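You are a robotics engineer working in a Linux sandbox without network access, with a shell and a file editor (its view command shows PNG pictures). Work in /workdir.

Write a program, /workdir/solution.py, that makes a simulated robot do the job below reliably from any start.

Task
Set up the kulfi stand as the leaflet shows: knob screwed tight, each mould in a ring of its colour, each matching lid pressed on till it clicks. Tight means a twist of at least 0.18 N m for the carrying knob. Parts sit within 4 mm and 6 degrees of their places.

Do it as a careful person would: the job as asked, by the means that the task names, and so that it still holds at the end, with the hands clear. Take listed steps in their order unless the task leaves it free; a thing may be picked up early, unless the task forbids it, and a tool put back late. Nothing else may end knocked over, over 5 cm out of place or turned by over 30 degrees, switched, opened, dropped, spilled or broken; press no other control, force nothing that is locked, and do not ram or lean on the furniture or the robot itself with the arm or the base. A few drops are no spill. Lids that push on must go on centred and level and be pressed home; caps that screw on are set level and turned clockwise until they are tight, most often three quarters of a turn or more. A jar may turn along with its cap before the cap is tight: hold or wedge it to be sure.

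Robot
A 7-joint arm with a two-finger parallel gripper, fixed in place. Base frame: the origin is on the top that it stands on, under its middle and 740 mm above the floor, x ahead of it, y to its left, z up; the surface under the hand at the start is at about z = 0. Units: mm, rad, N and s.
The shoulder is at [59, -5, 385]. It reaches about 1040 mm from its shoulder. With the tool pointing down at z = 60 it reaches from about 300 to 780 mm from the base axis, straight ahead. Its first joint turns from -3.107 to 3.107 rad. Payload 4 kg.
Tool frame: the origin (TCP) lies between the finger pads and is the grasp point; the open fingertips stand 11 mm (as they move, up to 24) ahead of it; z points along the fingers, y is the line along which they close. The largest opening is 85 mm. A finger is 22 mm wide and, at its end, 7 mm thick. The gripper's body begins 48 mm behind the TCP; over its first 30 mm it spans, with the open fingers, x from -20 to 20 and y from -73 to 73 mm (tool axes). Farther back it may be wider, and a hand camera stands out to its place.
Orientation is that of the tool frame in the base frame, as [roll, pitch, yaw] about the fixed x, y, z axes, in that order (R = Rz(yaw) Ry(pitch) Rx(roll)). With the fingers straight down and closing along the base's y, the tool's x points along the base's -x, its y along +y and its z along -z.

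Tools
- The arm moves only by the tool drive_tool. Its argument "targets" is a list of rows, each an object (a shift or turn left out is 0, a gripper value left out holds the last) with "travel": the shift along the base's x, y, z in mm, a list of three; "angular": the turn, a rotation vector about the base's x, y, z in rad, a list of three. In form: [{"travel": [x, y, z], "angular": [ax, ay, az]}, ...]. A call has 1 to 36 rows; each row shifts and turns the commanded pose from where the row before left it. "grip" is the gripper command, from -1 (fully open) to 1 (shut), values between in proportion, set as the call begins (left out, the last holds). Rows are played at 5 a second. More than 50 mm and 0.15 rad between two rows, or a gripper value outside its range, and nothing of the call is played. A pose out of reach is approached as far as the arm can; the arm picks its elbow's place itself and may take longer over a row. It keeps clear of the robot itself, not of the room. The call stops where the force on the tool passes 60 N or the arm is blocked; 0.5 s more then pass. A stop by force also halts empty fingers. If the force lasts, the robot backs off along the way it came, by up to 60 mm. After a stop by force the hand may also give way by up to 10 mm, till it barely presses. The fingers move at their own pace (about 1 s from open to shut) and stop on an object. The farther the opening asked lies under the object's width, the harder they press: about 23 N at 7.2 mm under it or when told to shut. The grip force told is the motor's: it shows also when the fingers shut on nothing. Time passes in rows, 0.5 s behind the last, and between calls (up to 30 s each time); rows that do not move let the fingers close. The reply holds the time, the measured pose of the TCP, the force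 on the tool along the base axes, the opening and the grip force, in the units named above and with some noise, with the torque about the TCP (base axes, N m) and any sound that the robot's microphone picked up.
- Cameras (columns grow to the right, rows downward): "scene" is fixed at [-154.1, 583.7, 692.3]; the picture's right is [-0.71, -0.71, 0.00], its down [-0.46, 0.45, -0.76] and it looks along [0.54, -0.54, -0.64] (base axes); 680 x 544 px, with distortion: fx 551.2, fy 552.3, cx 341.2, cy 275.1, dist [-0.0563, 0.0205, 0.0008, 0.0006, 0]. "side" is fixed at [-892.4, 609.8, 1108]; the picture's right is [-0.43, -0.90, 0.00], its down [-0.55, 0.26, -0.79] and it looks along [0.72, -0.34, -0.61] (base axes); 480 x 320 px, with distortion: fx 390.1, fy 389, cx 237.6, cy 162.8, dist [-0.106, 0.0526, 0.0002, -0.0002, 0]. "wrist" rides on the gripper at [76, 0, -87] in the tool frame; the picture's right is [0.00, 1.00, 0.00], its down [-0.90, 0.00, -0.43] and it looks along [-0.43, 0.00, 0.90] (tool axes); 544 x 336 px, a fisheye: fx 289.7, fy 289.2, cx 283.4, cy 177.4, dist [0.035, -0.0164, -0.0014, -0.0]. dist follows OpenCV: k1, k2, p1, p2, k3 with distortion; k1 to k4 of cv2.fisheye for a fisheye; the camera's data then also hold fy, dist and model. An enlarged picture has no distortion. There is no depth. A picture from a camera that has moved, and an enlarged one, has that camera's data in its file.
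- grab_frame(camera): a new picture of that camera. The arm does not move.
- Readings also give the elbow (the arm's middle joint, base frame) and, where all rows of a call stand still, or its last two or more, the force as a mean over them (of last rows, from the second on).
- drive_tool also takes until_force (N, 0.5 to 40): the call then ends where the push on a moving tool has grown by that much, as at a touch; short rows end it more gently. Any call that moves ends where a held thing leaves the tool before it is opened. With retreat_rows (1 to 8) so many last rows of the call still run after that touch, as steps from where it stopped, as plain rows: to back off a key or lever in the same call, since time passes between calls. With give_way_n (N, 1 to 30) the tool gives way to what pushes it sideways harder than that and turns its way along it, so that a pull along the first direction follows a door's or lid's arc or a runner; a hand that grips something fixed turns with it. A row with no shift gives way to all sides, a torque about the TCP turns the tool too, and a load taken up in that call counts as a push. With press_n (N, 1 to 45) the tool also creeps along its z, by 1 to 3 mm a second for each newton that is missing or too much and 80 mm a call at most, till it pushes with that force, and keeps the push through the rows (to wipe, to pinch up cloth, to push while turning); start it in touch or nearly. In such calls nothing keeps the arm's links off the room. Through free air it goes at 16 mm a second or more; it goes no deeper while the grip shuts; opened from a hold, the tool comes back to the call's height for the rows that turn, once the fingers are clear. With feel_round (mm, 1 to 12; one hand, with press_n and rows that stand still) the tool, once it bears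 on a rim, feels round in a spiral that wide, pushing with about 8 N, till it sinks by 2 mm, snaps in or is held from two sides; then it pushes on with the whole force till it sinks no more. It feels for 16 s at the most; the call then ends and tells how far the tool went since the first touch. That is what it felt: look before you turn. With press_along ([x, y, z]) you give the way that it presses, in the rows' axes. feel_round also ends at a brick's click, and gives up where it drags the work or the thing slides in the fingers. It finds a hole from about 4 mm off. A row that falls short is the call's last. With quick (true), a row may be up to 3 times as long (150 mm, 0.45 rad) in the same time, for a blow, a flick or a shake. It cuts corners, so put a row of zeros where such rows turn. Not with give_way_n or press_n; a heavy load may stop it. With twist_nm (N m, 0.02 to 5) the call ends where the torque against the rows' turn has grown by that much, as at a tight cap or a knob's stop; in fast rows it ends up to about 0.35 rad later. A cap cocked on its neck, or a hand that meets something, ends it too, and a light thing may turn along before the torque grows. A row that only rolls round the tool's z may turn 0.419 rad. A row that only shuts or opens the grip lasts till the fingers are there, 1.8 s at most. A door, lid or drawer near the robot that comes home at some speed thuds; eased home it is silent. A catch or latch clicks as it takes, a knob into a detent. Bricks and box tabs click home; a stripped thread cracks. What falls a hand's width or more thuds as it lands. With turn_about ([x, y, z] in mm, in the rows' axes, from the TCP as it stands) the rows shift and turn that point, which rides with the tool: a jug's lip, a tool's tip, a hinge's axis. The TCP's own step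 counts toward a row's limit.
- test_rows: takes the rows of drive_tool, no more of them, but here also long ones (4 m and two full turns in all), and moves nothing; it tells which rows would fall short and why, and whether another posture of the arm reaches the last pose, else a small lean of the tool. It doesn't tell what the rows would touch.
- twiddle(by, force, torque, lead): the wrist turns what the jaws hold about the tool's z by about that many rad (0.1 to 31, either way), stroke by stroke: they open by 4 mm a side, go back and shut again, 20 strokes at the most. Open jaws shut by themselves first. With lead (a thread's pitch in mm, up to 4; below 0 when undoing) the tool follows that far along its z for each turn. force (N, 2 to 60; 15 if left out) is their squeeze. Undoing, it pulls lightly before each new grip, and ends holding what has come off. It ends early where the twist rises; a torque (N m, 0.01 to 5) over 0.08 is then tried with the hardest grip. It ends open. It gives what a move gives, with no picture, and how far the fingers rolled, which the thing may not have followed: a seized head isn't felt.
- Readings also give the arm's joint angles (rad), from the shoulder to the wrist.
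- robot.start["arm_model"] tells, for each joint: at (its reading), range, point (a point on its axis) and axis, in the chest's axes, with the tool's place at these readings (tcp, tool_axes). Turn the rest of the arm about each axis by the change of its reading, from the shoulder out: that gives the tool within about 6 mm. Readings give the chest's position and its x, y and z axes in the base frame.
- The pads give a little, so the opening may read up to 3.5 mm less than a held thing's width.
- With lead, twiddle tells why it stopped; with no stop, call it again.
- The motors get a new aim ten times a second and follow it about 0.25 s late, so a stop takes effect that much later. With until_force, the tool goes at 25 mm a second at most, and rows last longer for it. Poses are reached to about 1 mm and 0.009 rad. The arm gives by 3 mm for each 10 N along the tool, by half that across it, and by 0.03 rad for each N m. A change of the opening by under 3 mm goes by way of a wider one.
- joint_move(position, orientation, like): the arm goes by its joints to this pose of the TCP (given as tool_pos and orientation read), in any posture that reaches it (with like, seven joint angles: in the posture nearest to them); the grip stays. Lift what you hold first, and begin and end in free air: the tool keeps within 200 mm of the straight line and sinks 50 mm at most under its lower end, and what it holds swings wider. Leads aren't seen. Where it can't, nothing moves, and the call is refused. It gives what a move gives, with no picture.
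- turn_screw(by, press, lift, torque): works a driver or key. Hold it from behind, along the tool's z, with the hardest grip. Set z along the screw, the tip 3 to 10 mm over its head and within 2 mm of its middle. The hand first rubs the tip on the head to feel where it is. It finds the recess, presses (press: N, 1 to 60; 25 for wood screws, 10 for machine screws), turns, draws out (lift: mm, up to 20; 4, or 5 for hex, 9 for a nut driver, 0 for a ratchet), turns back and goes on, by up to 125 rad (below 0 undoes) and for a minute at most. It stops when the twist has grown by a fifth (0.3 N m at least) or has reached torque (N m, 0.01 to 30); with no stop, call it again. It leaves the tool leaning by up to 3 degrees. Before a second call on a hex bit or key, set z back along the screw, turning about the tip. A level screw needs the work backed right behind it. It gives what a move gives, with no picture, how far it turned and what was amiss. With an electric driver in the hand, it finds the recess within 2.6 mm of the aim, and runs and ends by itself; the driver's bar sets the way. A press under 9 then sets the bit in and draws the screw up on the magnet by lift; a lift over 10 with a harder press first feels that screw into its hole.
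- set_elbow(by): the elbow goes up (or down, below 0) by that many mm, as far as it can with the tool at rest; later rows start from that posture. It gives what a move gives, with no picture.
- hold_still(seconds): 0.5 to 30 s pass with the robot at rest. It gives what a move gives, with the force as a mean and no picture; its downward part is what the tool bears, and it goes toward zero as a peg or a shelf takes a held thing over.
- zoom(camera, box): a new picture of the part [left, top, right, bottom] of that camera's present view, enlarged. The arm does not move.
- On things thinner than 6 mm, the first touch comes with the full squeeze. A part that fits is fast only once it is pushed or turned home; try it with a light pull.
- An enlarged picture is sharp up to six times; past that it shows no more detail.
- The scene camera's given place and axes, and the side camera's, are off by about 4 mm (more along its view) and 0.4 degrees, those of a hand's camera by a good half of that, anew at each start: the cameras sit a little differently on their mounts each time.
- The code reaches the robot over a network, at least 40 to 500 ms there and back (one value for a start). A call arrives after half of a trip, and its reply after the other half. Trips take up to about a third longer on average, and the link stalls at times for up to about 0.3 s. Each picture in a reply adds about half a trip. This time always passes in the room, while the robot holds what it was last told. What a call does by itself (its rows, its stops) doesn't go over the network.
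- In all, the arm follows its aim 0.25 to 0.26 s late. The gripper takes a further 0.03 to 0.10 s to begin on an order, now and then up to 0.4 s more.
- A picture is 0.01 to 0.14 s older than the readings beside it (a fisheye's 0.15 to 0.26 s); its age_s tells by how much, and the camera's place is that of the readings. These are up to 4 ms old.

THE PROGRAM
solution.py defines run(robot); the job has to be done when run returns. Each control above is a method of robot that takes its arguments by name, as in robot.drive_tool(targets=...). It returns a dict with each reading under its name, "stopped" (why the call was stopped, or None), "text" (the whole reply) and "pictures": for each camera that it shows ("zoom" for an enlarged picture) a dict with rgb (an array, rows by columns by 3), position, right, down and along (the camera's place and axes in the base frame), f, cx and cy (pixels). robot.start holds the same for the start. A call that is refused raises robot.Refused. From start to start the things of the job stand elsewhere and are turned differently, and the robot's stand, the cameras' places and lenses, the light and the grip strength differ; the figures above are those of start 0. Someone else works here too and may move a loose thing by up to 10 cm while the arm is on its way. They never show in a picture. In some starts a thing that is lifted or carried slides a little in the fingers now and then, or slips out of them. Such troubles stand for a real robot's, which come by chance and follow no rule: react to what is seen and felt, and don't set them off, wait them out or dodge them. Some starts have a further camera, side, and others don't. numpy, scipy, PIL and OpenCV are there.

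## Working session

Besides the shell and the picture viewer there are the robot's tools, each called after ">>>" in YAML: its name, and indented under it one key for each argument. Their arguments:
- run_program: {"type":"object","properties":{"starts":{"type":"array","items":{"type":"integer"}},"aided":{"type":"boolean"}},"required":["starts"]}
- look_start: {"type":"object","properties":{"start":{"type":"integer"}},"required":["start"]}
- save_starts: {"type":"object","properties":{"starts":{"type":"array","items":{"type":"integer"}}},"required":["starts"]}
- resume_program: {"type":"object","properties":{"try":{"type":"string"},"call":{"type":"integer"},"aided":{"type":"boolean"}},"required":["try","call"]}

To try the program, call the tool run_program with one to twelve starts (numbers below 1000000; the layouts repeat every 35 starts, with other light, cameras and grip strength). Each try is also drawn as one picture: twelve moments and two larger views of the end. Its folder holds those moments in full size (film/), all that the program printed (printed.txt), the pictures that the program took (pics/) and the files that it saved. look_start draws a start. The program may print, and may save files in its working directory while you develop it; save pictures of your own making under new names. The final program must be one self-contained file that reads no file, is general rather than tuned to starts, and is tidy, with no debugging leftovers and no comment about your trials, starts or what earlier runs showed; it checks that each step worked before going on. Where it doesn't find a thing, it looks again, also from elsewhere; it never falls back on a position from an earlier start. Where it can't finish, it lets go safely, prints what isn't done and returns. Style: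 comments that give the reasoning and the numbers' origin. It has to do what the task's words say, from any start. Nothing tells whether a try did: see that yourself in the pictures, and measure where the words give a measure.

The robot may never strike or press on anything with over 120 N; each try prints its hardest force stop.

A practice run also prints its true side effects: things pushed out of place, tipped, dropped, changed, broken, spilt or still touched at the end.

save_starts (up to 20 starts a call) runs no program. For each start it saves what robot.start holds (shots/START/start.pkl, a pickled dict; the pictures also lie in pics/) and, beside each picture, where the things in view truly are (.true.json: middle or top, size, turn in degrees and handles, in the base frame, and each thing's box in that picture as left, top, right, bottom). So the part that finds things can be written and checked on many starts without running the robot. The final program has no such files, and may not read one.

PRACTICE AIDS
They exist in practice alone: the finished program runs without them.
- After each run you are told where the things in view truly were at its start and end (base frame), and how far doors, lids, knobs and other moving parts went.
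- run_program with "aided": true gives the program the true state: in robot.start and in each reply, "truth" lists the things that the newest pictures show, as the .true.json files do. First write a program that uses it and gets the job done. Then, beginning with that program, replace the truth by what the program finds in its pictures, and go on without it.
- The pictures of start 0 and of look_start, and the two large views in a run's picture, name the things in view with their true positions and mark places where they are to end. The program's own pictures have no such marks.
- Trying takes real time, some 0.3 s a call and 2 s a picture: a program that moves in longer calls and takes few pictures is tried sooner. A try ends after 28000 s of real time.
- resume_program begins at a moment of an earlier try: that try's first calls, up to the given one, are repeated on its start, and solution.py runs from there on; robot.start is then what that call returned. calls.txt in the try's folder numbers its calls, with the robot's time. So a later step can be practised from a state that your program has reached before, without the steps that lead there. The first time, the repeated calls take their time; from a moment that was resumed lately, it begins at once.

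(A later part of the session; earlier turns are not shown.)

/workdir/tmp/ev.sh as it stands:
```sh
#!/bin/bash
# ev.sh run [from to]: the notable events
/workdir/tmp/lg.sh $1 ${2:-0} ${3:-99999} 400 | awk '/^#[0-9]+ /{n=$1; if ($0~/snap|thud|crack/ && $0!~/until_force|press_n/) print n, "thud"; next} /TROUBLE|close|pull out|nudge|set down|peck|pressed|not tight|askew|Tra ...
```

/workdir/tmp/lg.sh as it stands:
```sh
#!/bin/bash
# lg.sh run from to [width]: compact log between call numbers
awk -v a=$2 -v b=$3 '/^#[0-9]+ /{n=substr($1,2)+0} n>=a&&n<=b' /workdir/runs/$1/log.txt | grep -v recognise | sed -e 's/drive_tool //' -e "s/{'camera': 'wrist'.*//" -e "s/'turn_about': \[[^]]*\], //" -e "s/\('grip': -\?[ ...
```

>>> run_program:
  starts: [141,142,143,144,145,146,147,148,149,150]
  aided: true

```text
start 141: the program ran to its end; ended at 995 s after 507 calls; force stops 0; side effects: none; picture: runs/047_start141/film.png
truly, at the start (base frame, mm): kulfi stand middle [425.0, -35.0, 44.0], turned -46.0 degrees; spacer tube middle [734.0, 12.0, 18.0], turned 118.0 degrees; ring rack middle [263.0, 133.0, 15.0], turned -51.0 degrees; kulfi mould middle [482.0, -165.0, 40.0], turned 171.0 degrees; kulfi mould middle [731.0, -177.0, 40.0], turned -54.0 degrees; kulfi mould middle [800.0, -6.0, 40.0], turned 175.0 degrees; kulfi mould middle [319.0, -126.0, 40.0], turned -59.0 degrees; kulfi mould middle [517.0, 95.0, 40.0], turned 35.0 degrees; kulfi mould middle [703.0, -79.0, 40.0], turned 56.0 degrees; carrying knob middle [443.0, 218.0, 29.0], turned -150.0 degrees; mould lid middle [632.0, -182.0, 7.0], turned -103.0 degrees; mould lid middle [572.0, -257.0, 7.0], turned 136.0 degrees; mould lid middle [375.0, -233.0, 7.0], turned -102.0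 degrees; mould lid middle [467.0, -285.0, 7.0], turned -131.0 degrees; mould lid middle [607.0, -86.0, 7.0], turned 46.0 degrees; mould lid middle [683.0, -248.0, 7.0], turned 76.0 degrees
truly, at the end (base frame, mm): kulfi stand middle [426.0, -36.0, 44.0], turned -47.0 degrees; spacer tube middle [425.0, -35.0, 25.0], turned 118.0 degrees; ring rack middle [426.0, -36.0, 58.0], turned -47.0 degrees; kulfi mould middle [469.0, -81.0, 47.0], turned -179.0 degrees; kulfi mould middle [486.0, -20.0, 47.0], turned -170.0 degrees; kulfi mould middle [407.0, -94.0, 47.0], turned 100.0 degrees; kulfi mould middle [383.0, 10.0, 47.0], turned -25.0 degrees; kulfi mould middle [366.0, -50.0, 47.0], turned -55.0 degrees; kulfi mould middle [443.0, 24.0, 47.0], turned 57.0 degrees; carrying knob middle [425.0, -35.0, 101.0], turned -75.0 degrees; mould lid middle [469.0, -81.0, 84.0], turned 128.0 degrees; mould lid middle [486.0, -20.0, 84.0], turned 114.0 degrees; mould lid middle [407.0, -94.0, 84.0], turned -102.0 degrees; mould lid middle [383.0, 10.0, 84.0], turned -102.0 degrees; mould lid middle [366.0, -50.0, 84.0], turned 6.0 degrees; mould lid middle [443.0, 24.0, 84.0], turned 94.0 degrees
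INJECTED DROP of black knob at [440.9, 196.9, 102.8] #70
the black knob was dropped #71
INJECTED DROP of black knob at [451.9, 136.5, 167.5] #95
the black knob was dropped #96
INJECTED DROP of yellow lid at [551.6, -66.1, 116.8] #333
the yellow lid was dropped #334
INJECTED DROP of pink lid at [381.5, -192.7, 112.0] #380
the pink lid was dropped #381
INJECTED DROP of yellow lid at [570.2, -249.4, 56.5] #458
the yellow lid was dropped #459
the stand is set up #507

start 142: the program ran to its end; ended at 2976 s after 1147 calls; force stops 0; side effects: none; picture: runs/047_start142/film.png
truly, at the start (base frame, mm): kulfi stand middle [420.0, -58.0, 44.0], turned -138.0 degrees; spacer tube middle [489.0, 126.0, 18.0], turned 98.0 degrees; ring rack middle [226.0, 110.0, 15.0], turned -48.0 degrees; kulfi mould middle [685.0, -168.0, 40.0], turned -152.0 degrees; kulfi mould middle [574.0, -25.0, 40.0], turned -178.0 degrees; kulfi mould middle [623.0, 45.0, 40.0], turned 15.0 degrees; kulfi mould middle [413.0, -229.0, 40.0], turned -45.0 degrees; kulfi mould middle [849.0, -10.0, 40.0], turned -104.0 degrees; kulfi mould middle [796.0, 68.0, 40.0], turned -113.0 degrees; carrying knob middle [321.0, 276.0, 29.0], turned -94.0 degrees; mould lid middle [448.0, -313.0, 7.0], turned 178.0 degrees; mould lid middle [744.0, -100.0, 7.0], turned -9.0 degrees; mould lid middle [653.0, -239.0, 7.0], turned 175.0 degrees; mould lid middle [589.0, -287.0, 7.0], turned -71.0 degrees; mould lid middle [493.0, -192.0, 7.0], turned -22.0 degrees; mould lid middle [602.0, -150.0, 7.0], turned -44.0 degrees
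truly, at the end (base frame, mm): kulfi stand middle [420.0, -61.0, 44.0], turned -139.0 degrees; spacer tube middle [421.0, -61.0, 25.0], turned 100.0 degrees; ring rack middle [421.0, -60.0, 58.0], turned -79.0 degrees; kulfi mould middle [685.0, -168.0, 40.0], turned -152.0 degrees; kulfi mould middle [479.0, -80.0, 47.0], turned -156.0 degrees; kulfi mould middle [623.0, 45.0, 40.0], turned 15.0 degrees; kulfi mould middle [151.0, -29.0, 17.0], turned 161.0 degrees; kulfi mould middle [849.0, -10.0, 40.0], turned -104.0 degrees; kulfi mould middle [796.0, 68.0, 40.0], turned -113.0 degrees; carrying knob middle [421.0, -60.0, 101.0], turned 162.0 degrees; mould lid middle [448.0, -313.0, 7.0], turned 178.0 degrees; mould lid middle [744.0, -100.0, 7.0], turned -9.0 degrees; mould lid middle [653.0, -239.0, 7.0], turned 175.0 degrees; mould lid middle [589.0, -287.0, 7.0], turned -71.0 degrees; mould lid middle [493.0, -192.0, 7.0], turned -22.0 degrees; mould lid middle [602.0, -150.0, 7.0], turned -44.0 degrees
INJECTED DROP of rack at [246.0, 98.2, 101.3] #56
the rack was dropped #57
INJECTED DROP of black knob at [328.8, 255.4, 106.5] #101
the black knob was dropped #102
INJECTED DROP of black knob at [455.2, 79.4, 124.5] #156
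the black knob was dropped #157
INJECTED DROP of green mould at [348.8, -74.6, 193.1] #313
the green mould was dropped #314
the green mould is not near [348. -70.] #339
the green mould is not near [387. -42.] #354
not done: mould, mould, mould, mould, mould, lid, lid, lid, lid, lid, lid #1147

start 143: the program ran to its end; ended at 2342 s after 912 calls; force stops 0; side effects: none; picture: runs/047_start143/film.png
truly, at the start (base frame, mm): kulfi stand middle [332.0, -115.0, 44.0], turned 139.0 degrees; spacer tube middle [709.0, 76.0, 18.0], turned 162.0 degrees; ring rack middle [347.0, 187.0, 15.0], turned -18.0 degrees; kulfi mould middle [336.0, -305.0, 40.0], turned 13.0 degrees; kulfi mould middle [518.0, -38.0, 40.0], turned 158.0 degrees; kulfi mould middle [607.0, -22.0, 40.0], turned -63.0 degrees; kulfi mould middle [564.0, -176.0, 40.0], turned 150.0 degrees; kulfi mould middle [703.0, -58.0, 40.0], turned -108.0 degrees; kulfi mould middle [654.0, -191.0, 40.0], turned -134.0 degrees; carrying knob middle [475.0, 54.0, 29.0], turned -128.0 degrees; mould lid middle [557.0, 90.0, 7.0], turned -158.0 degrees; mould lid middle [434.0, -239.0, 7.0], turned -166.0 degrees; mould lid middle [605.0, -242.0, 7.0], turned 46.0 degrees; mould lid middle [408.0, 24.0, 7.0], turned -40.0 degrees; mould lid middle [735.0, -161.0, 7.0], turned -31.0 degrees; mould lid middle [506.0, -278.0, 7.0], turned -130.0 degrees
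truly, at the end (base frame, mm): kulfi stand middle [332.0, -115.0, 44.0], turned 139.0 degrees; spacer tube middle [202.0, 55.0, 12.0], turned -168.0 degrees; ring rack middle [347.0, 187.0, 15.0], turned -18.0 degrees; kulfi mould middle [336.0, -305.0, 40.0], turned 13.0 degrees; kulfi mould middle [518.0, -38.0, 40.0], turned 158.0 degrees; kulfi mould middle [607.0, -22.0, 40.0], turned -63.0 degrees; kulfi mould middle [564.0, -176.0, 40.0], turned 150.0 degrees; kulfi mould middle [703.0, -58.0, 40.0], turned -108.0 degrees; kulfi mould middle [654.0, -191.0, 40.0], turned -134.0 degrees; carrying knob middle [475.0, 54.0, 29.0], turned -128.0 degrees; mould lid middle [557.0, 90.0, 7.0], turned -158.0 degrees; mould lid middle [434.0, -239.0, 7.0], turned -166.0 degrees; mould lid middle [605.0, -242.0, 7.0], turned 46.0 degrees; mould lid middle [408.0, 24.0, 7.0], turned -40.0 degrees; mould lid middle [735.0, -161.0, 7.0], turned -31.0 degrees; mould lid middle [506.0, -278.0, 7.0], turned -130.0 degrees
the white spacer is not between the fingers #33
INJECTED DROP of white spacer at [353.9, -105.7, 153.2] #50
the white spacer was dropped #51
INJECTED DROP of white spacer at [356.2, 10.4, 79.9] #77
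the white spacer was dropped #78
the white spacer is not near [350. -22.] #103
not done: spacer, rack, knob, mould, mould, mould, mould, mould, mould, lid, lid, lid, lid, lid, lid, tightening the knob #912

start 144: the program ran to its end; ended at 1175 s after 535 calls; force stops 0; side effects: none; picture: runs/047_start144/film.png
truly, at the start (base frame, mm): kulfi stand middle [432.0, -156.0, 44.0], turned -45.0 degrees; spacer tube middle [561.0, -208.0, 18.0], turned 72.0 degrees; ring rack middle [294.0, 25.0, 15.0], turned -43.0 degrees; kulfi mould middle [738.0, -338.0, 40.0], turned 67.0 degrees; kulfi mould middle [487.0, -15.0, 40.0], turned 26.0 degrees; kulfi mould middle [606.0, -278.0, 40.0], turned 67.0 degrees; kulfi mould middle [369.0, -409.0, 40.0], turned 126.0 degrees; kulfi mould middle [674.0, -209.0, 40.0], turned 2.0 degrees; kulfi mould middle [720.0, -142.0, 40.0], turned -139.0 degrees; carrying knob middle [383.0, 105.0, 29.0], turned 149.0 degrees; mould lid middle [324.0, -265.0, 7.0], turned 34.0 degrees; mould lid middle [487.0, -348.0, 7.0], turned -90.0 degrees; mould lid middle [638.0, -375.0, 7.0], turned -161.0 degrees; mould lid middle [549.0, -431.0, 7.0], turned 147.0 degrees; mould lid middle [518.0, -252.0, 7.0], turned 70.0 degrees; mould lid middle [800.0, -220.0, 7.0], turned 6.0 degrees
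truly, at the end (base frame, mm): kulfi stand middle [432.0, -156.0, 44.0], turned -46.0 degrees; ring rack middle [432.0, -156.0, 58.0], turned -45.0 degrees; kulfi mould middle [389.0, -113.0, 47.0], turned 60.0 degrees; kulfi mould middle [371.0, -172.0, 47.0], turned -28.0 degrees; kulfi mould middle [449.0, -96.0, 47.0], turned 61.0 degrees; kulfi mould middle [476.0, -200.0, 47.0], turned 48.0 degrees; kulfi mould middle [491.0, -141.0, 47.0], turned 131.0 degrees; kulfi mould middle [416.0, -215.0, 47.0], turned -67.0 degrees; carrying knob middle [432.0, -156.0, 101.0], turned 27.0 degrees; mould lid middle [389.0, -113.0, 84.0], turned 84.0 degrees; mould lid middle [371.0, -172.0, 84.0], turned -146.0 degrees; mould lid middle [449.0, -96.0, 84.0], turned 173.0 degrees; mould lid middle [476.0, -200.0, 84.0], turned -145.0 degrees; mould lid middle [491.0, -141.0, 84.0], turned 6.0 degrees; mould lid middle [416.0, -215.0, 84.0], turned 10.0 degrees; leaflet middle [598.0, 128.0, 133.0], turned -41.0 degrees
INJECTED DROP of rack at [432.2, -157.1, 139.2] #53
the rack was dropped #54
INJECTED DROP of black knob at [381.9, 105.0, 96.1] #78
the black knob was dropped #79
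INJECTED DROP of yellow mould at [371.4, -171.6, 198.0] #190
the yellow mould was dropped #191
INJECTED DROP of pink mould at [435.7, -211.4, 233.7] #297
the pink mould was dropped #298
INJECTED DROP of pink lid at [732.0, -221.4, 81.6] #478
the pink lid was dropped #479
out of reach, approached as far as the arm can #505
the pink lid was dropped #506
the stand is set up #535

start 145: the program ran to its end; ended at 1550 s after 660 calls; force stops 0; side effects: none; picture: runs/047_start145/film.png
truly, at the start (base frame, mm): kulfi stand middle [396.0, 21.0, 44.0], turned -45.0 degrees; spacer tube middle [593.0, 24.0, 18.0], turned -160.0 degrees; ring rack middle [207.0, 176.0, 15.0], turned -40.0 degrees; kulfi mould middle [528.0, -114.0, 40.0], turned 140.0 degrees; kulfi mould middle [529.0, -227.0, 40.0], turned 8.0 degrees; kulfi mould middle [381.0, 255.0, 40.0], turned 141.0 degrees; kulfi mould middle [298.0, -188.0, 40.0], turned 91.0 degrees; kulfi mould middle [710.0, -87.0, 40.0], turned -138.0 degrees; kulfi mould middle [641.0, -28.0, 40.0], turned 33.0 degrees; carrying knob middle [538.0, 57.0, 29.0], turned -138.0 degrees; mould lid middle [352.0, -110.0, 7.0], turned -43.0 degrees; mould lid middle [435.0, -285.0, 7.0], turned -68.0 degrees; mould lid middle [660.0, -159.0, 7.0], turned 83.0 degrees; mould lid middle [628.0, -237.0, 7.0], turned -33.0 degrees; mould lid middle [717.0, 50.0, 7.0], turned -99.0 degrees; mould lid middle [562.0, -52.0, 7.0], turned -47.0 degrees
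truly, at the end (base frame, mm): kulfi stand middle [398.0, 17.0, 44.0], turned -47.0 degrees; spacer tube middle [397.0, 18.0, 25.0], turned -160.0 degrees; ring rack middle [398.0, 18.0, 58.0], turned -107.0 degrees; kulfi mould middle [379.0, -42.0, 47.0], turned 108.0 degrees; kulfi mould middle [439.0, -27.0, 47.0], turned -4.0 degrees; kulfi mould middle [337.0, 5.0, 47.0], turned 58.0 degrees; kulfi mould middle [416.0, 77.0, 47.0], turned 88.0 degrees; kulfi mould middle [355.0, 62.0, 47.0], turned -90.0 degrees; kulfi mould middle [457.0, 32.0, 47.0], turned 33.0 degrees; carrying knob middle [397.0, 18.0, 101.0], turned -159.0 degrees; mould lid middle [379.0, -42.0, 84.0], turned -59.0 degrees; mould lid middle [439.0, -27.0, 84.0], turned 100.0 degrees; mould lid middle [337.0, 5.0, 84.0], turned -44.0 degrees; mould lid middle [416.0, 77.0, 84.0], turned -12.0 degrees; mould lid middle [355.0, 63.0, 84.0], turned 0.0 degrees; mould lid middle [457.0, 32.0, 84.0], turned -131.0 degrees
INJECTED DROP of white spacer at [396.1, 23.0, 161.2] #43
the white spacer was dropped #44
stopped in row 8: the held thing left the tool; the commanded pose is now the measured one #91
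the white spacer was dropped #92
stopped in row 9: the held thing left the tool; the commanded pose is now the measured one #317
the yellow mould was dropped #318
INJECTED DROP of yellow mould at [586.3, -36.0, 173.7] #412
the yellow mould was dropped #413
INJECTED DROP of yellow mould at [342.2, -90.8, 195.7] #464
the yellow lid was dropped #574
the stand is set up #660

start 146: the program ran to its end; ended at 1618 s after 719 calls; force stops 0; side effects: none; picture: runs/047_start146/film.png
truly, at the start (base frame, mm): kulfi stand middle [391.0, -97.0, 44.0], turned 138.0 degrees; spacer tube middle [589.0, -142.0, 18.0], turned -118.0 degrees; ring rack middle [280.0, 111.0, 15.0], turned -10.0 degrees; kulfi mould middle [738.0, -197.0, 40.0], turned -19.0 degrees; kulfi mould middle [757.0, -75.0, 40.0], turned 18.0 degrees; kulfi mould middle [680.0, -46.0, 40.0], turned -137.0 degrees; kulfi mould middle [491.0, -345.0, 40.0], turned 127.0 degrees; kulfi mould middle [618.0, -83.0, 40.0], turned 139.0 degrees; kulfi mould middle [678.0, -141.0, 40.0], turned 65.0 degrees; carrying knob middle [504.0, 33.0, 29.0], turned 97.0 degrees; mould lid middle [440.0, -255.0, 7.0], turned -80.0 degrees; mould lid middle [313.0, -267.0, 7.0], turned -30.0 degrees; mould lid middle [617.0, -290.0, 7.0], turned -117.0 degrees; mould lid middle [559.0, -376.0, 7.0], turned 165.0 degrees; mould lid middle [410.0, -334.0, 7.0], turned 129.0 degrees; mould lid middle [535.0, -216.0, 7.0], turned -97.0 degrees
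truly, at the end (base frame, mm): kulfi stand middle [391.0, -96.0, 44.0], turned 138.0 degrees; spacer tube middle [392.0, -96.0, 25.0], turned -117.0 degrees; ring rack middle [391.0, -96.0, 58.0], turned 76.0 degrees; kulfi mould middle [406.0, -35.0, 47.0], turned -52.0 degrees; kulfi mould middle [436.0, -137.0, 47.0], turned -168.0 degrees; kulfi mould middle [332.0, -114.0, 47.0], turned 158.0 degrees; kulfi mould middle [378.0, -156.0, 47.0], turned 177.0 degrees; kulfi mould middle [347.0, -54.0, 47.0], turned -104.0 degrees; kulfi mould middle [451.0, -78.0, 47.0], turned 67.0 degrees; carrying knob middle [392.0, -96.0, 101.0], turned 82.0 degrees; mould lid middle [378.0, -156.0, 84.0], turned -95.0 degrees; mould lid middle [347.0, -54.0, 84.0], turned 73.0 degrees; mould lid middle [451.0, -78.0, 84.0], turned -101.0 degrees; mould lid middle [406.0, -35.0, 84.0], turned -29.0 degrees; mould lid middle [436.0, -137.0, 84.0], turned 15.0 degrees; mould lid middle [332.0, -114.0, 84.0], turned -134.0 degrees
INJECTED DROP of rack at [344.2, -11.2, 144.3] #55
the rack was dropped #56
INJECTED DROP of rack at [350.8, -24.1, 142.6] #83
the rack was dropped #84
INJECTED DROP of green mould at [422.9, -45.3, 216.2] #290
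the green mould was dropped #291
INJECTED DROP of yellow mould at [655.7, -95.0, 128.2] #380
the yellow mould was dropped #381
INJECTED DROP of yellow mould at [449.0, -178.7, 173.5] #432
the yellow mould was dropped #433
the yellow lid is not between the fingers #559
the yellow lid was dropped #579
the yellow lid was dropped #605
the stand is set up #719

start 147: the program ran to its end; ended at 1718 s after 732 calls; force stops 0; side effects: none; picture: runs/047_start147/film.png
truly, at the start (base frame, mm): kulfi stand middle [432.0, -85.0, 44.0], turned -45.0 degrees; spacer tube middle [419.0, 192.0, 18.0], turned -102.0 degrees; ring rack middle [313.0, 96.0, 15.0], turned -40.0 degrees; kulfi mould middle [348.0, -241.0, 40.0], turned -116.0 degrees; kulfi mould middle [450.0, -275.0, 40.0], turned 91.0 degrees; kulfi mould middle [660.0, -198.0, 40.0], turned 118.0 degrees; kulfi mould middle [585.0, -290.0, 40.0], turned -120.0 degrees; kulfi mould middle [743.0, -147.0, 40.0], turned -18.0 degrees; kulfi mould middle [452.0, 141.0, 40.0], turned -126.0 degrees; carrying knob middle [304.0, -195.0, 29.0], turned 10.0 degrees; mould lid middle [643.0, -53.0, 7.0], turned 143.0 degrees; mould lid middle [824.0, -74.0, 7.0], turned -117.0 degrees; mould lid middle [594.0, -161.0, 7.0], turned -23.0 degrees; mould lid middle [505.0, -338.0, 7.0], turned -111.0 degrees; mould lid middle [703.0, -268.0, 7.0], turned 96.0 degrees; mould lid middle [498.0, 43.0, 7.0], turned -49.0 degrees
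truly, at the end (base frame, mm): kulfi stand middle [428.0, -87.0, 44.0], turned -45.0 degrees; spacer tube middle [427.0, -87.0, 25.0], turned -132.0 degrees; ring rack middle [428.0, -87.0, 58.0], turned -45.0 degrees; kulfi mould middle [383.0, -42.0, 47.0], turned -85.0 degrees; kulfi mould middle [367.0, -102.0, 47.0], turned 39.0 degrees; kulfi mould middle [411.0, -147.0, 47.0], turned 54.0 degrees; kulfi mould middle [471.0, -129.0, 47.0], turned 147.0 degrees; kulfi mould middle [487.0, -71.0, 47.0], turned -48.0 degrees; kulfi mould middle [443.0, -27.0, 47.0], turned -121.0 degrees; carrying knob middle [427.0, -87.0, 101.0], turned 19.0 degrees; mould lid middle [383.0, -42.0, 84.0], turned 51.0 degrees; mould lid middle [367.0, -102.0, 84.0], turned -38.0 degrees; mould lid middle [443.0, -27.0, 84.0], turned -3.0 degrees; mould lid middle [471.0, -129.0, 84.0], turned -129.0 degrees; mould lid middle [487.0, -71.0, 84.0], turned 5.0 degrees; mould lid middle [411.0, -147.0, 84.0], turned -70.0 degrees
INJECTED DROP of white spacer at [432.3, -83.0, 156.1] #42
the white spacer was dropped #43
INJECTED DROP of white spacer at [510.5, -47.7, 109.1] #94
the white spacer was dropped #95
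the white spacer is not near [441. -79.] #199
the white spacer is not near [ 361. -134.] #226
the stand is set up #732

start 148: the program ran to its end; ended at 997 s after 438 calls; force stops 0; side effects: none; picture: runs/047_start148/film.png
truly, at the start (base frame, mm): kulfi stand middle [396.0, -50.0, 44.0], turned -45.0 degrees; spacer tube middle [373.0, 207.0, 18.0], turned -120.0 degrees; ring rack middle [234.0, 118.0, 15.0], turned -37.0 degrees; kulfi mould middle [554.0, -95.0, 40.0], turned -76.0 degrees; kulfi mould middle [331.0, -191.0, 40.0], turned 24.0 degrees; kulfi mould middle [673.0, -42.0, 40.0], turned 117.0 degrees; kulfi mould middle [806.0, -95.0, 40.0], turned 103.0 degrees; kulfi mould middle [493.0, -253.0, 40.0], turned 89.0 degrees; kulfi mould middle [536.0, -21.0, 40.0], turned 47.0 degrees; carrying knob middle [423.0, 125.0, 29.0], turned 103.0 degrees; mould lid middle [360.0, -261.0, 7.0], turned -30.0 degrees; mould lid middle [418.0, -374.0, 7.0], turned -26.0 degrees; mould lid middle [682.0, -161.0, 7.0], turned -114.0 degrees; mould lid middle [588.0, -335.0, 7.0], turned 106.0 degrees; mould lid middle [469.0, -176.0, 7.0], turned -60.0 degrees; mould lid middle [606.0, -4.0, 7.0], turned -119.0 degrees
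truly, at the end (base frame, mm): kulfi stand middle [393.0, -57.0, 44.0], turned -48.0 degrees; spacer tube middle [393.0, -57.0, 25.0], turned -120.0 degrees; ring rack middle [393.0, -57.0, 58.0], turned -49.0 degrees; kulfi mould middle [434.0, -102.0, 47.0], turned -27.0 degrees; kulfi mould middle [332.0, -69.0, 47.0], turned -30.0 degrees; kulfi mould middle [374.0, -116.0, 47.0], turned 116.0 degrees; kulfi mould middle [353.0, -10.0, 47.0], turned 58.0 degrees; kulfi mould middle [454.0, -44.0, 47.0], turned 30.0 degrees; kulfi mould middle [412.0, 2.0, 47.0], turned 50.0 degrees; carrying knob middle [393.0, -56.0, 101.0], turned 15.0 degrees; mould lid middle [434.0, -102.0, 84.0], turned -26.0 degrees; mould lid middle [454.0, -44.0, 84.0], turned -106.0 degrees; mould lid middle [374.0, -116.0, 84.0], turned -82.0 degrees; mould lid middle [353.0, -10.0, 84.0], turned 56.0 degrees; mould lid middle [332.0, -69.0, 84.0], turned -50.0 degrees; mould lid middle [412.0, 2.0, 84.0], turned -96.0 degrees
INJECTED DROP of black knob at [408.6, 36.5, 148.9] #73
the black knob was dropped #74
INJECTED DROP of black knob at [404.4, 128.8, 68.0] #98
the black knob was dropped #99
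the stand is set up #438

start 149: the program ran to its end; ended at 1507 s after 655 calls; force stops 0; side effects: none; picture: runs/047_start149/film.png
truly, at the start (base frame, mm): kulfi stand middle [446.0, -62.0, 44.0], turned -46.0 degrees; spacer tube middle [698.0, 13.0, 18.0], turned -7.0 degrees; ring rack middle [255.0, 106.0, 15.0], turned -29.0 degrees; kulfi mould middle [546.0, -181.0, 40.0], turned 82.0 degrees; kulfi mould middle [777.0, 122.0, 40.0], turned 41.0 degrees; kulfi mould middle [622.0, -156.0, 40.0], turned -102.0 degrees; kulfi mould middle [648.0, -369.0, 40.0], turned 166.0 degrees; kulfi mould middle [795.0, -150.0, 40.0], turned 170.0 degrees; kulfi mould middle [599.0, 42.0, 40.0], turned -81.0 degrees; carrying knob middle [446.0, 157.0, 29.0], turned -46.0 degrees; mould lid middle [370.0, -224.0, 7.0], turned -158.0 degrees; mould lid middle [680.0, -101.0, 7.0], turned 119.0 degrees; mould lid middle [685.0, -214.0, 7.0], turned 38.0 degrees; mould lid middle [597.0, -244.0, 7.0], turned 153.0 degrees; mould lid middle [429.0, -391.0, 7.0], turned 167.0 degrees; mould lid middle [452.0, -273.0, 7.0], turned 84.0 degrees
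truly, at the end (base frame, mm): kulfi stand middle [446.0, -63.0, 44.0], turned -46.0 degrees; spacer tube middle [445.0, -62.0, 25.0], turned -167.0 degrees; ring rack middle [445.0, -62.0, 58.0], turned -106.0 degrees; kulfi mould middle [462.0, -2.0, 47.0], turned 51.0 degrees; kulfi mould middle [403.0, -18.0, 47.0], turned -40.0 degrees; kulfi mould middle [504.0, -47.0, 47.0], turned -151.0 degrees; kulfi mould middle [428.0, -121.0, 47.0], turned -81.0 degrees; kulfi mould middle [487.0, -107.0, 47.0], turned 154.0 degrees; kulfi mould middle [384.0, -77.0, 47.0], turned -98.0 degrees; carrying knob middle [445.0, -62.0, 101.0], turned -78.0 degrees; mould lid middle [462.0, -2.0, 84.0], turned -153.0 degrees; mould lid middle [487.0, -107.0, 84.0], turned -156.0 degrees; mould lid middle [504.0, -47.0, 84.0], turned 59.0 degrees; mould lid middle [428.0, -121.0, 84.0], turned -179.0 degrees; mould lid middle [403.0, -18.0, 84.0], turned 83.0 degrees; mould lid middle [384.0, -77.0, 84.0], turned 68.0 degrees
INJECTED DROP of white spacer at [677.6, 7.7, 86.5] #41
the white spacer was dropped #42
INJECTED DROP of white spacer at [533.5, -322.6, 62.7] #90
the white spacer was dropped #91
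the white spacer is not between the fingers #113
the white spacer is not where it was #118
the stand is set up #655

start 150: the program ran to its end; ended at 1704 s after 715 calls; force stops 0; side effects: none; picture: runs/047_start150/film.png
truly, at the start (base frame, mm): kulfi stand middle [217.0, 184.0, 44.0], turned -1.0 degrees; spacer tube middle [374.0, 323.0, 18.0], turned -38.0 degrees; ring rack middle [-9.0, 262.0, 15.0], turned 0.0 degrees; kulfi mould middle [541.0, 164.0, 40.0], turned -156.0 degrees; kulfi mould middle [366.0, 196.0, 40.0], turned -155.0 degrees; kulfi mould middle [470.0, 441.0, 40.0], turned 179.0 degrees; kulfi mould middle [406.0, 396.0, 40.0], turned 57.0 degrees; kulfi mould middle [537.0, 496.0, 40.0], turned 101.0 degrees; kulfi mould middle [467.0, 221.0, 40.0], turned -60.0 degrees; carrying knob middle [22.0, 383.0, 29.0], turned 174.0 degrees; mould lid middle [489.0, 322.0, 7.0], turned 87.0 degrees; mould lid middle [241.0, 356.0, 7.0], turned 98.0 degrees; mould lid middle [378.0, 117.0, 7.0], turned 22.0 degrees; mould lid middle [490.0, -50.0, 7.0], turned 115.0 degrees; mould lid middle [302.0, 51.0, 7.0], turned -174.0 degrees; mould lid middle [465.0, 73.0, 7.0], turned -4.0 degrees
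truly, at the end (base frame, mm): kulfi stand middle [225.0, 183.0, 44.0], turned -4.0 degrees; spacer tube middle [224.0, 183.0, 25.0], turned -32.0 degrees; ring rack middle [224.0, 183.0, 58.0], turned -124.0 degrees; kulfi mould middle [190.0, 131.0, 47.0], turned 95.0 degrees; kulfi mould middle [197.0, 239.0, 47.0], turned -136.0 degrees; kulfi mould middle [163.0, 188.0, 47.0], turned -24.0 degrees; kulfi mould middle [260.0, 233.0, 47.0], turned -4.0 degrees; kulfi mould middle [252.0, 127.0, 47.0], turned 6.0 degrees; kulfi mould middle [287.0, 179.0, 47.0], turned -58.0 degrees; carrying knob middle [225.0, 183.0, 101.0], turned 153.0 degrees; mould lid middle [260.0, 233.0, 84.0], turned 114.0 degrees; mould lid middle [252.0, 127.0, 84.0], turned 22.0 degrees; mould lid middle [287.0, 179.0, 84.0], turned 25.0 degrees; mould lid middle [190.0, 130.0, 84.0], turned 48.0 degrees; mould lid middle [197.0, 239.0, 84.0], turned -147.0 degrees; mould lid middle [163.0, 188.0, 84.0], turned 122.0 degrees
INJECTED DROP of white spacer at [218.3, 188.4, 162.5] #40
the white spacer was dropped #41
INJECTED DROP of white spacer at [359.3, 327.3, 66.0] #90
out of reach, approached as far as the arm can #91
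the white spacer was dropped #92
out of reach, approached as far as the arm can #383
there is no clear way #701
the stand is set up #715
```

```bash
cd /workdir/tmp; W=190 ./ev.sh 047_start142 313 520 | head -26; echo; W=190 ./ev.sh 047_start143 77 260 | head -30
```

```text
#313 ! INJECTED DROP of green mould at [348.8, -74.6, 193.1]
#327 close [ 417.74 -115. 67. ] ([ 426.33, -103.83, 17.68]), [ 0.08, -0.99, 0.08]), 0.48, ([-52.7, -23.8, -29.3], {centre: [479.0, -80.0, 47.0], tilt: 0, 
#333 close [399.74 -9. 37. ] ([405.17, -14. , 74.42]), [ 0. , 0.34, -0.94]), 0.49, ([-73.8, 65.7, 27.4], {centre: [479.0, -80.0, 47.0], tilt: 0, 
#339 close [ 451.74 -125. 37. ] ([ 448.81, -126.18, 49.98]), [-0.09, 0.08, -0.99]), 0.46, ([-30.2, -46.2, 3.0], {centre: [479.0, -80.0, 47.0], tilt: 0, 
#339 ! the green mould is not near [348. -70.]
#354 close [421.32 16. 61. ] ([416.76, 8.05, 50.69]), [-0.12, -0.05, -0.99]), 0.42, ([-62.2, 88.0, 3.7], {centre: [479.0, -80.0, 47.0], tilt: 0, 
#354 ! the green mould is not near [387. -42.]
#368 close [ 415.06 -144. 67. ] ([ 413.14, -143.89, 36.85]), [-0.81, 0.57, 0.12]), 0.35, ([-65.9, -63.9, -10.1], {centre: [479.0, -80.0, 47.0], tilt: 0, 
#374 close [ 397.06 -162. 85. ] ([ 387.64, -149.88, 98.06]), [ 0.44, 0.25, -0.86]), 0.27, ([-91.4, -69.9, 51.1], {centre: [479.0, -80.0, 47.0], tilt: 0, 
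#380 close [ 375.06 -154. 73. ] ([ 375.49, -152.84, 58.89]), [0.01, 1. , 0.06]), 0.25, ([-103.5, -72.8, 11.9], {centre: [479.0, -80.0, 47.0], tilt: 0, 
#380 ! the green mould is not near [ 171. -311.]
#394 close [383.88 36. 91. ] ([382.29, 36.13, 67. ]), [ 0.57, -0.82, 0.06]), 0.27, ([-96.7, 116.1, 20.7], {centre: [479.0, -80.0, 47.0], tilt: 0, 
#400 close [399.88 18. 61. ] ([409.46, 28.21, 72.37]), [ 0. , -1. , 0.08]), 0.30, ([-69.5, 108.2, 25.4], {centre: [479.0, -80.0, 47.0], tilt: 0, 
#406 close [423.88 -23. 43. ] ([427.16, -25.45, 40.51]), [ 0. , -0.05, -0.99]), 0.39, ([-51.8, 54.5, -6.5], {centre: [479.0, -80.0, 47.0], tilt: 0, 
#406 ! the green mould is not near [246. 273.]
#420 close [434.79 -43. 91. ] ([433. , -42.63, 78.81]), [-0.02, -0.15, 0.99]), 0.47, ([-45.6, 37.4, 31.8], {centre: [479.0, -80.0, 47.0], tilt: 0, 
#426 close [ 436.79 -105. 43. ] ([ 435.82, -105.14, 61.82]), [-0.13, -0.71, -0.69]), 0.44, ([-43.2, -25.1, 14.8], {centre: [479.0, -80.0, 47.0], tilt: 0, 
#432 close [ 436.79 -143. 73. ] ([ 436.14, -135.84, 66.71]), [-0.05, 0.14, -0.99]), 0.41, ([-42.9, -55.8, 19.7], {centre: [479.0, -80.0, 47.0], tilt: 0, 
#432 ! the green mould is not near [ 679. -282.]
#447 close [445.91 16. 85. ] ([447.59, 11.39, 73.85]), [ 0.02, -0.03, 1. ]), 0.33, ([-31.4, 91.4, 26.9], {centre: [479.0, -80.0, 47.0], tilt: 0, 
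#453 close [459.91 34. 97. ] ([467.18, 17.67, 108.01]), [-0.02, 0.01, -1. ]), 0.25, ([-11.8, 97.7, 61.0], {centre: [479.0, -80.0, 47.0], tilt: 0, 
#459 close [479.91 22. 97. ] ([471.28, 4.13, 71.83]), [0., 0., 1.]), 0.36, ([-7.7, 84.1, 24.8], {centre: [479.0, -80.0, 47.0], tilt: 0, 
#459 ! the green mould is not near [730. 117.]
#473 close [ 601.51 -294. 40. ] ([ 593.09, -286.04, 38.97]), [-0., -0., -1.]), 0.41, ([-91.9, -118.0, -1.0], {centre: [685.0, -168.0, 40.0], tilt: 0, 
#473 ! the green mould is not near [ 412. -582.]
#481 ! the green mould is not near [547. 475.]

#77 ! INJECTED DROP of white spacer at [356.2, 10.4, 79.9]
#91 close [343.92 -50. 13. ] ([345.52, -49.54, 25.05]), [ 0.18, -0.37, -0.91]), 0.40, ([143.5, -104.5, 13.0], {centre: [202.0, 55.0, 12.0], tilt: 90, 
#97 close [285.92 -74. 25. ] ([284.44, -74.76, 12.83]), [0. , 0.87, 0. ]), 0.38, ([82.4, -129.8, 0.8], {centre: [202.0, 55.0, 12.0], tilt: 90, 
#103 close [ 325.92 -168. 25. ] ([ 322.38, -171.92, 27. ]), [-0.04, -0.49, -0.87]), 0.44, ([120.4, -226.9, 15.0], {centre: [202.0, 55.0, 12.0], tilt: 90, 
#103 ! the white spacer is not near [350. -22.]
#118 close [396.26 -94. 13. ] ([395.68, -94.49, 9.12]), [0.95, 0.32, 0.01]), 0.47, ([193.7, -149.5, -2.9], {centre: [202.0, 55.0, 12.0], tilt: 90, 
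#124 close [ 378.26 -156. 25. ] ([ 377. , -156.19, 20.45]), [ 0.45, -0.89, -0.03]), 0.46, ([175.9, -211.2, 8.4], {centre: [202.0, 55.0, 12.0], tilt: 90, 
#130 close [ 272.26 -138. 19. ] ([ 271.41, -134.79, 13.67]), [ 1. , -0.09, 0.01]), 0.45, ([69.4, -189.8, 1.7], {centre: [202.0, 55.0, 12.0], tilt: 90, 
#130 ! the white spacer is not near [ 370. -112.]
#144 close [386.92 -60. 31. ] ([380.56, -65.47, 25.92]), [ 0.67, 0.73, -0.14]), 0.44, ([178.6, -120.5, 13.9], {centre: [202.0, 55.0, 12.0], tilt: 90, 
#150 close [278.92 -40. 37. ] ([284.13, -59.54, 18.82]), [-0.06, -0.92, -0.39]), 0.30, ([82.1, -114.5, 6.8], {centre: [202.0, 55.0, 12.0], tilt: 90, 
#156 close [346.92 187. 18. ] ([346.89, 184.44, 9.63]), [0.56, 0.83, 0.04]), 0.49, ([144.9, 129.4, -2.4], {centre: [202.0, 55.0, 12.0], tilt: 90, 
#156 ! the white spacer is not near [301. 226.]
#171 close [ 433.23 -124. 61. ] ([ 417.64, -124.39, 41.15]), [-0.34, 0. , -0.92]), 0.24, ([215.6, -179.4, 29.1], {centre: [202.0, 55.0, 12.0], tilt: 90, 
#177 close [ 419.23 -106. 31. ] ([ 418.54, -104.29, 23.01]), [-0.54, -0. , -0.24]), 0.33, ([216.5, -159.3, 11.0], {centre: [202.0, 55.0, 12.0], tilt: 90, 
#183 close [423.23 -64. 43. ] ([419.27, -64.28, 16.44]), [-0.85, -0. , -0.16]), 0.26, ([217.3, -119.3, 4.4], {centre: [202.0, 55.0, 12.0], tilt: 90, 
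#183 ! the white spacer is not near [739. -32.]
#198 close [ 300.54 -197. 37. ] ([ 311.11, -181.48, 20.66]), [-0.24, -0.96, -0.16]), 0.47, ([109.1, -236.5, 8.7], {centre: [202.0, 55.0, 12.0], tilt: 90, 
#204 close [ 252.54 -151. 37. ] ([ 254.83, -152.27, 42. ]), [ 0.49, 0.85, -0.22]), 0.26, ([52.8, -207.3, 30.1], {centre: [202.0, 55.0, 12.0], tilt: 90, 
#210 close [258.54 -99. 37. ] ([ 253.91, -110.56, 28.63]), [ 0.08, -0.16, -0.98]), 0.29, ([51.9, -165.6, 16.6], {centre: [202.0, 55.0, 12.0], tilt: 90, 
#210 ! the white spacer is not near [ 101. -328.]
#224 close [ 362.31 -124. 85. ] ([ 375.37, -123.62, 76.68]), [-0.09, 0.68, -0.73]), 0.30, ([173.4, -178.6, 64.7], {centre: [202.0, 55.0, 12.0], tilt: 90, 
#230 close [ 342.31 -180. 103. ] ([ 320.99, -181.87, 19.39]), [-0.19, -0.98, -0.02]), 0.52, ([119.0, -236.9, 7.4], {centre: [202.0, 55.0, 12.0], tilt: 90, 
#236 close [ 406.31 -176. 73. ] ([ 407.65, -175.36, 63.43]), [-0.67, 0.73, -0.15]), 0.34, ([205.6, -230.4, 51.4], {centre: [202.0, 55.0, 12.0], tilt: 90, 
#236 ! the white spacer is not near [ 602. -410.]
#251 close [372.87 168. 12. ] ([369.33, 166.83, 13. ]), [ 0.28, 0.96, -0. ]), 0.49, ([167.3, 111.8, 1.1], {centre: [202.0, 55.0, 12.0], tilt: 90, 
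#257 close [366.87 210. 12. ] ([363.64, 214.84, 12.42]), [-0. , 0.86, 0.09]), 0.42, ([161.6, 159.8, 0.4], {centre: [202.0, 55.0, 12.0], tilt: 90, 
#257 ! the white spacer is not near [639. 357.]
```

```bash
cd /workdir && sed -n 126,209p src/p50_bench.py; sed -n 1,62p src/p10_arm.py
```

```text
        return np.min([self.leaflet.distance(points), *walls], 0) - 5

    def clearance(self, poses, points, without=None):
        """For each pose, the least gap round these tool points and the forearm."""
        world = poses[:, None, :3] + points @ tool_axes(poses)
        gaps = np.minimum(self.room_distance(world), robot_distance(world) - 5)
        gaps = np.minimum(gaps, np.where(world[..., 2] < 1.5, 0, np.inf))
        for thing in self.things(without):
            near = (np.abs(world - thing.middle) < max(thing.kind.radius, thing.kind.height / 2) + 30).all(-1)
            gaps[near] = np.minimum(gaps[near], thing.distance(world[near]))
        forearm = np.linspace(*posture(poses)[:2], 6, axis=1)
        return np.minimum(gaps.min(1), self.room_distance(forearm).min(1) - 50)

    def best(self, poses, opening, heading, without=None, back=0):
        """The best of these poses to come down to, the last `back` mm along the tool, with its merit (-inf if
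        none will do): room round the hand counts most, then room in the joints, then little slant and turning."""
        slack = np.minimum(posture(poses)[2], posture(raised(poses, 100))[2])
        poses, slack = poses[slack > 0], slack[slack > 0]
        if not len(poses):
            return -np.inf, None
        way = [backed(poses, far) for far in {0, back / 2, back}]
        way += [raised(backed(poses, back), z) for z in (25, 60, 100)]
        gap = np.min([self.clearance(step, hand_points(opening), without) for step in way], 0)
        merit = np.where(gap > 1, 8 * np.log(np.clip(gap, 1, 16)), -np.inf) + 15 * np.minimum(slack, 0.35) \
            - slant_cost(poses[:, 4], poses[:, 5]) - 0.7 * np.abs(poses[:, 3] - heading)
        for pose in self.failed:
            merit -= 12 * np.exp(-norm((poses - pose) / [60, 60, 60, 0.5, 0.2, 0.2]) ** 2)
        return merit.max(), poses[merit.argmax()]

    def is_clear(self, path, points, tight, room):
        """Whether the legs are in reach and keep this much room; near the two ends, `tight` will do."""
        poses = np.concatenate([np.linspace(a, b, int(norm((b - a) * SWEEP) / 18) + 2)
                                for a, b in zip(path, path[1:])])
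        slack = posture(poses)[2]
        if slack.min() < min(0, slack[0] - 0.02):
            return False
        aside = norm(np.delete((poses[:, None] - poses[[0, -1]]) * SWEEP, 2, -1))
        return (self.clearance(poses, points) >= np.minimum((tight + aside / 6).min(1), room)).all()

    def route(self, start, goal, opening, held):
        """The shortest clear way: straight, or up, across and down, perhaps round by a point drawn at random."""
        paths = [[start, goal]]
        for k in range(600):
            height = max(start[2], goal[2]) + min(k // 6 * 12, self.random.uniform(0, 220))
            shares = self.random.uniform(0, 1, 2) if k % 2 else (1, 1)    # far out, an end cannot rise much
            ends = [raised(pose, share * (height - pose[2])) for pose, share in zip((start, goal), shares)]
            via = ends[0] + (ends[1] - ends[0]) * np.repeat(self.random.uniform([0.2, 0], [0.8, 1]), 3)
            via[:2] += self.random.normal(0, 80, 2)
            paths.append([start, ends[0], *([via] if k % 3 else []), ends[1], goal])
        paths.sort(key=lambda path: norm(np.diff(path, axis=0) * [1, 1, 1, 200, 200, 200]).sum() + 30 * len(path))
        # Rows cut their corners by some mm, and a part can slide by as much as the pads overlap it.
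        for room, slide in ((14, 15), (5, 0)):
            points = hand_points(opening, held, slide)
            over = np.array([self.clearance(raised(np.array([start, goal]), z), points) for z in range(0, 121, 8)])
            tight = np.maximum(over.min(0) - 1.5, np.minimum(over[0] - 1.5, 1))    # never tighter than at the ends
            for path in paths:
                if self.is_clear(path, points, tight, room):
                    return [pose for before, pose in zip(path, path[1:]) if norm(pose - before) > 1e-6]
        raise Trouble("there is no clear way")

    def way_out(self, start, points):
        """From under the robot's base plate: a short level step after which there is room to rise."""
        def room(aside):
            poses = np.r_[np.linspace(start, aside, 7)[1:], np.linspace(aside, raised(aside, 100), 11)]
            return min(self.clearance(poses, points).min(), 10) - norm(aside - start) / 50
        return max((shifted(start, far * way) for far in range(20, 181, 20) for way in COMPASS), key=room)

    def push(self, part, heading):
        """The two poses between which the shut fingertips push a part 45 mm to where it has most room."""
        body, options = part.world(part.edges(1e4 * UP)[0]), [(-np.inf, None)]
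        for way in COMPASS:
            swept = body + np.linspace(0, 45, 6)[:, None, None] * way
            room = np.min([self.room_distance(swept), robot_distance(swept),
                           *(thing.distance(swept) for thing in self.things(part))], (0, 2))
            # They come down behind it and meet it after about 10 mm; they stay low, so as not to tip it.
            behind = part.middle - np.arange(120)[:, None] * way
            tip = behind[np.argmax(part.distance(behind) > 19)]
            tip[2] = part.lowest + min(0.6 * (part.middle[2] - part.lowest), 9)
            poses = pokes(tip, (0, -0.5, 0.5))
            free = [self.clearance(shifted(poses, far * way), hand_points(0), part) > 1 for far in (18, 36, 55)]
            merit, pose = self.best(poses[np.all(free, 0) & (posture(shifted(poses, 55 * way))[2] > 0)], 0, heading)
            if pose is not None and room.min() > min(room[0], 4) - 3:
                options.append((merit + min(room[-1], 30), [pose, shifted(pose, 55 * way)]))
        return best_of(options)[1]

# ---------------------------------------------------------------- the arm
# A pose is [x, y, z, heading, tilt, bank]: the TCP, the bearing of the hand's camera from it, the
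# turn about the fingers' closing line (above 0 the camera rises), and the slope of that line.

SHOULDER = np.array([60.0, 0.0, 385.0])            # on the first joint's axis
UPPER_ARM, FOREARM, WRIST = 421.0, 314.5, 309.5    # between the joints of the arm's model
CAMERA = np.array([76.0, 0.0, -87.0])              # in the tool frame, with right, down and along
CAMERA_AXES = np.array([[0, 1, 0], [-0.903, 0, -0.43], [-0.43, 0, 0.903]])
OPEN = 85.0
SWEEP = np.array([1, 1, 1, 110, 250, 250])         # how far a change of pose moves the hand's far ends


def poses_at(points, heading, tilt=0.0, bank=0.0):
    return np.stack(np.broadcast_arrays(*np.moveaxis(points, -1, 0), heading, tilt, bank), -1).astype(float)


def tool_axes(poses):
    """The tool's x, y and z, as rows."""
    out, tilt, bank = level(poses[..., 3]), poses[..., 4, None], poses[..., 5, None]
    up = UP * np.cos(bank) + np.cross(out, UP) * np.sin(bank)
    return np.stack([out * np.cos(tilt) + up * np.sin(tilt), np.cross(out, up),
                     out * np.sin(tilt) - up * np.cos(tilt)], -2)


def backed(poses, by):
    """The poses, drawn back along the tool."""
    return np.concatenate([poses[..., :3] - by * tool_axes(poses)[..., 2, :], poses[..., 3:]], -1)


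def fingertip(opening):
    """How far the fingertips stand ahead of the TCP: they swing on links of 57.5 mm."""
    return np.sqrt(57.5 ** 2 - (opening / 2 - 5.5) ** 2) - 33


def finger(opening):
    """Sections through a finger from tip to palm, each as its four corners in the tool frame.
    The tip is 22 by 7 mm; the rest was measured in pictures of the hand."""
    tip, y = fingertip(opening), opening / 2
    sections = [(tip, y, y + 7, 11), (tip - 6, y, y + 13, 11), (tip - 30, y, y + 18, 11),
                (tip - 42, y, y + 32, 20), (-65, 0, 62 + 0.16 * opening, 20), (-90, 0, 60, 20)]
    return np.array([[(-x, inner, z), (-x, outer, z), (x, outer, z), (x, inner, z)]
                     for z, inner, outer, x in sections])


def posture(poses):
    """The arm with its elbow up: elbow, wrist, and how far (rad) its joints are from their ends."""
    axes = tool_axes(poses)
    wrist = poses[..., :3] - WRIST * axes[..., 2, :]
    span, way = norm(wrist - SHOULDER), unit(wrist - SHOULDER)
    side = unit(np.cross(UP, way))
    bend = np.arccos(np.clip((span ** 2 - UPPER_ARM ** 2 - FOREARM ** 2) / (2 * UPPER_ARM * FOREARM), -1, 1))
    rise = np.arctan2(FOREARM * np.sin(bend), UPPER_ARM + FOREARM * np.cos(bend))[..., None]
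    elbow = SHOULDER + UPPER_ARM * (way * np.cos(rise) + np.cross(way, side) * np.sin(rise))
    spin = poses[..., 3] - bearing(wrist - SHOULDER)
    # The elbow ends at 2.53 and is slow when nearly straight; the last joint ends at 3.05, but
    # drifts by some tenths as the elbow swings.
    return elbow, wrist, np.min([4 * (2.52 - bend), bend - 0.4, 2.75 - np.abs(spin)], axis=0)


class Arm:
    """Moves begin at the measured pose, so a call that ends early cannot mislead the next."""
```

```bash
cd /workdir && ls && ls tmp | head -80 && md5sum solution.py tmp/final_v11.py && wc -l src/*.py && cat build.sh
```

```text
__pycache__
build.sh
pics
runs
shots
solution.py
src
start0
tmp
a.png
a1.py
a10.py
a11.py
a12.py
a13.py
a14.py
a15.py
a16.py
a17.py
a18.py
a19.py
a2.py
a20.py
a21.py
a22.py
a23.py
a24.py
a25.py
a26.py
a27.py
a28.py
a29.py
a3.py
a30.py
a31.py
a32.py
a33.py
a4.py
a5.py
a6.py
a7.py
a8.py
a9.py
b.png
b1.py
b2.py
b3.py
b4.py
b5.py
b6.py
b7.py
b8.py
b9.py
c1.py
c10.py
c11.py
c12.py
c13.py
c14.py
c15.py
c16.py
c17.py
c18.py
c19.py
c2.py
c3.py
c4.py
c5.py
c6.py
c7.py
c8.py
c9.py
d1.py
d2.py
d3.py
d4.py
d5.py
devlib.py
e1.py
e2.py
e3.py
e4.py
e5.py
ed.py
ends.py
ends_043.png
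ev.sh
exp.py
exp_flip.py
d5632a9c3be61e956ddf4a418079fdf5  solution.py
18f5a18ef76a546d6d8909c72a223b22  tmp/final_v11.py
    68 src/p00_head.py
   152 src/p10_arm.py
   169 src/p20_things.py
   202 src/p30_view.py
   366 src/p40_find.py
   209 src/p50_bench.py
   869 src/p60_job.py
  2035 total
#!/bin/bash
# build.sh dev ['{"mould":.5}'] | final
cd /workdir
if [ "$1" = final ]; then cat src/p*.py | grep -v '  # dev$' > solution.py; else cat src/p*.py tmp/spy.py | sed "s/^DROP = {}/DROP = ${2:-{\}}/" > solution.py; fi
python3 -m py_compile solution.py && wc -l solution.py
```

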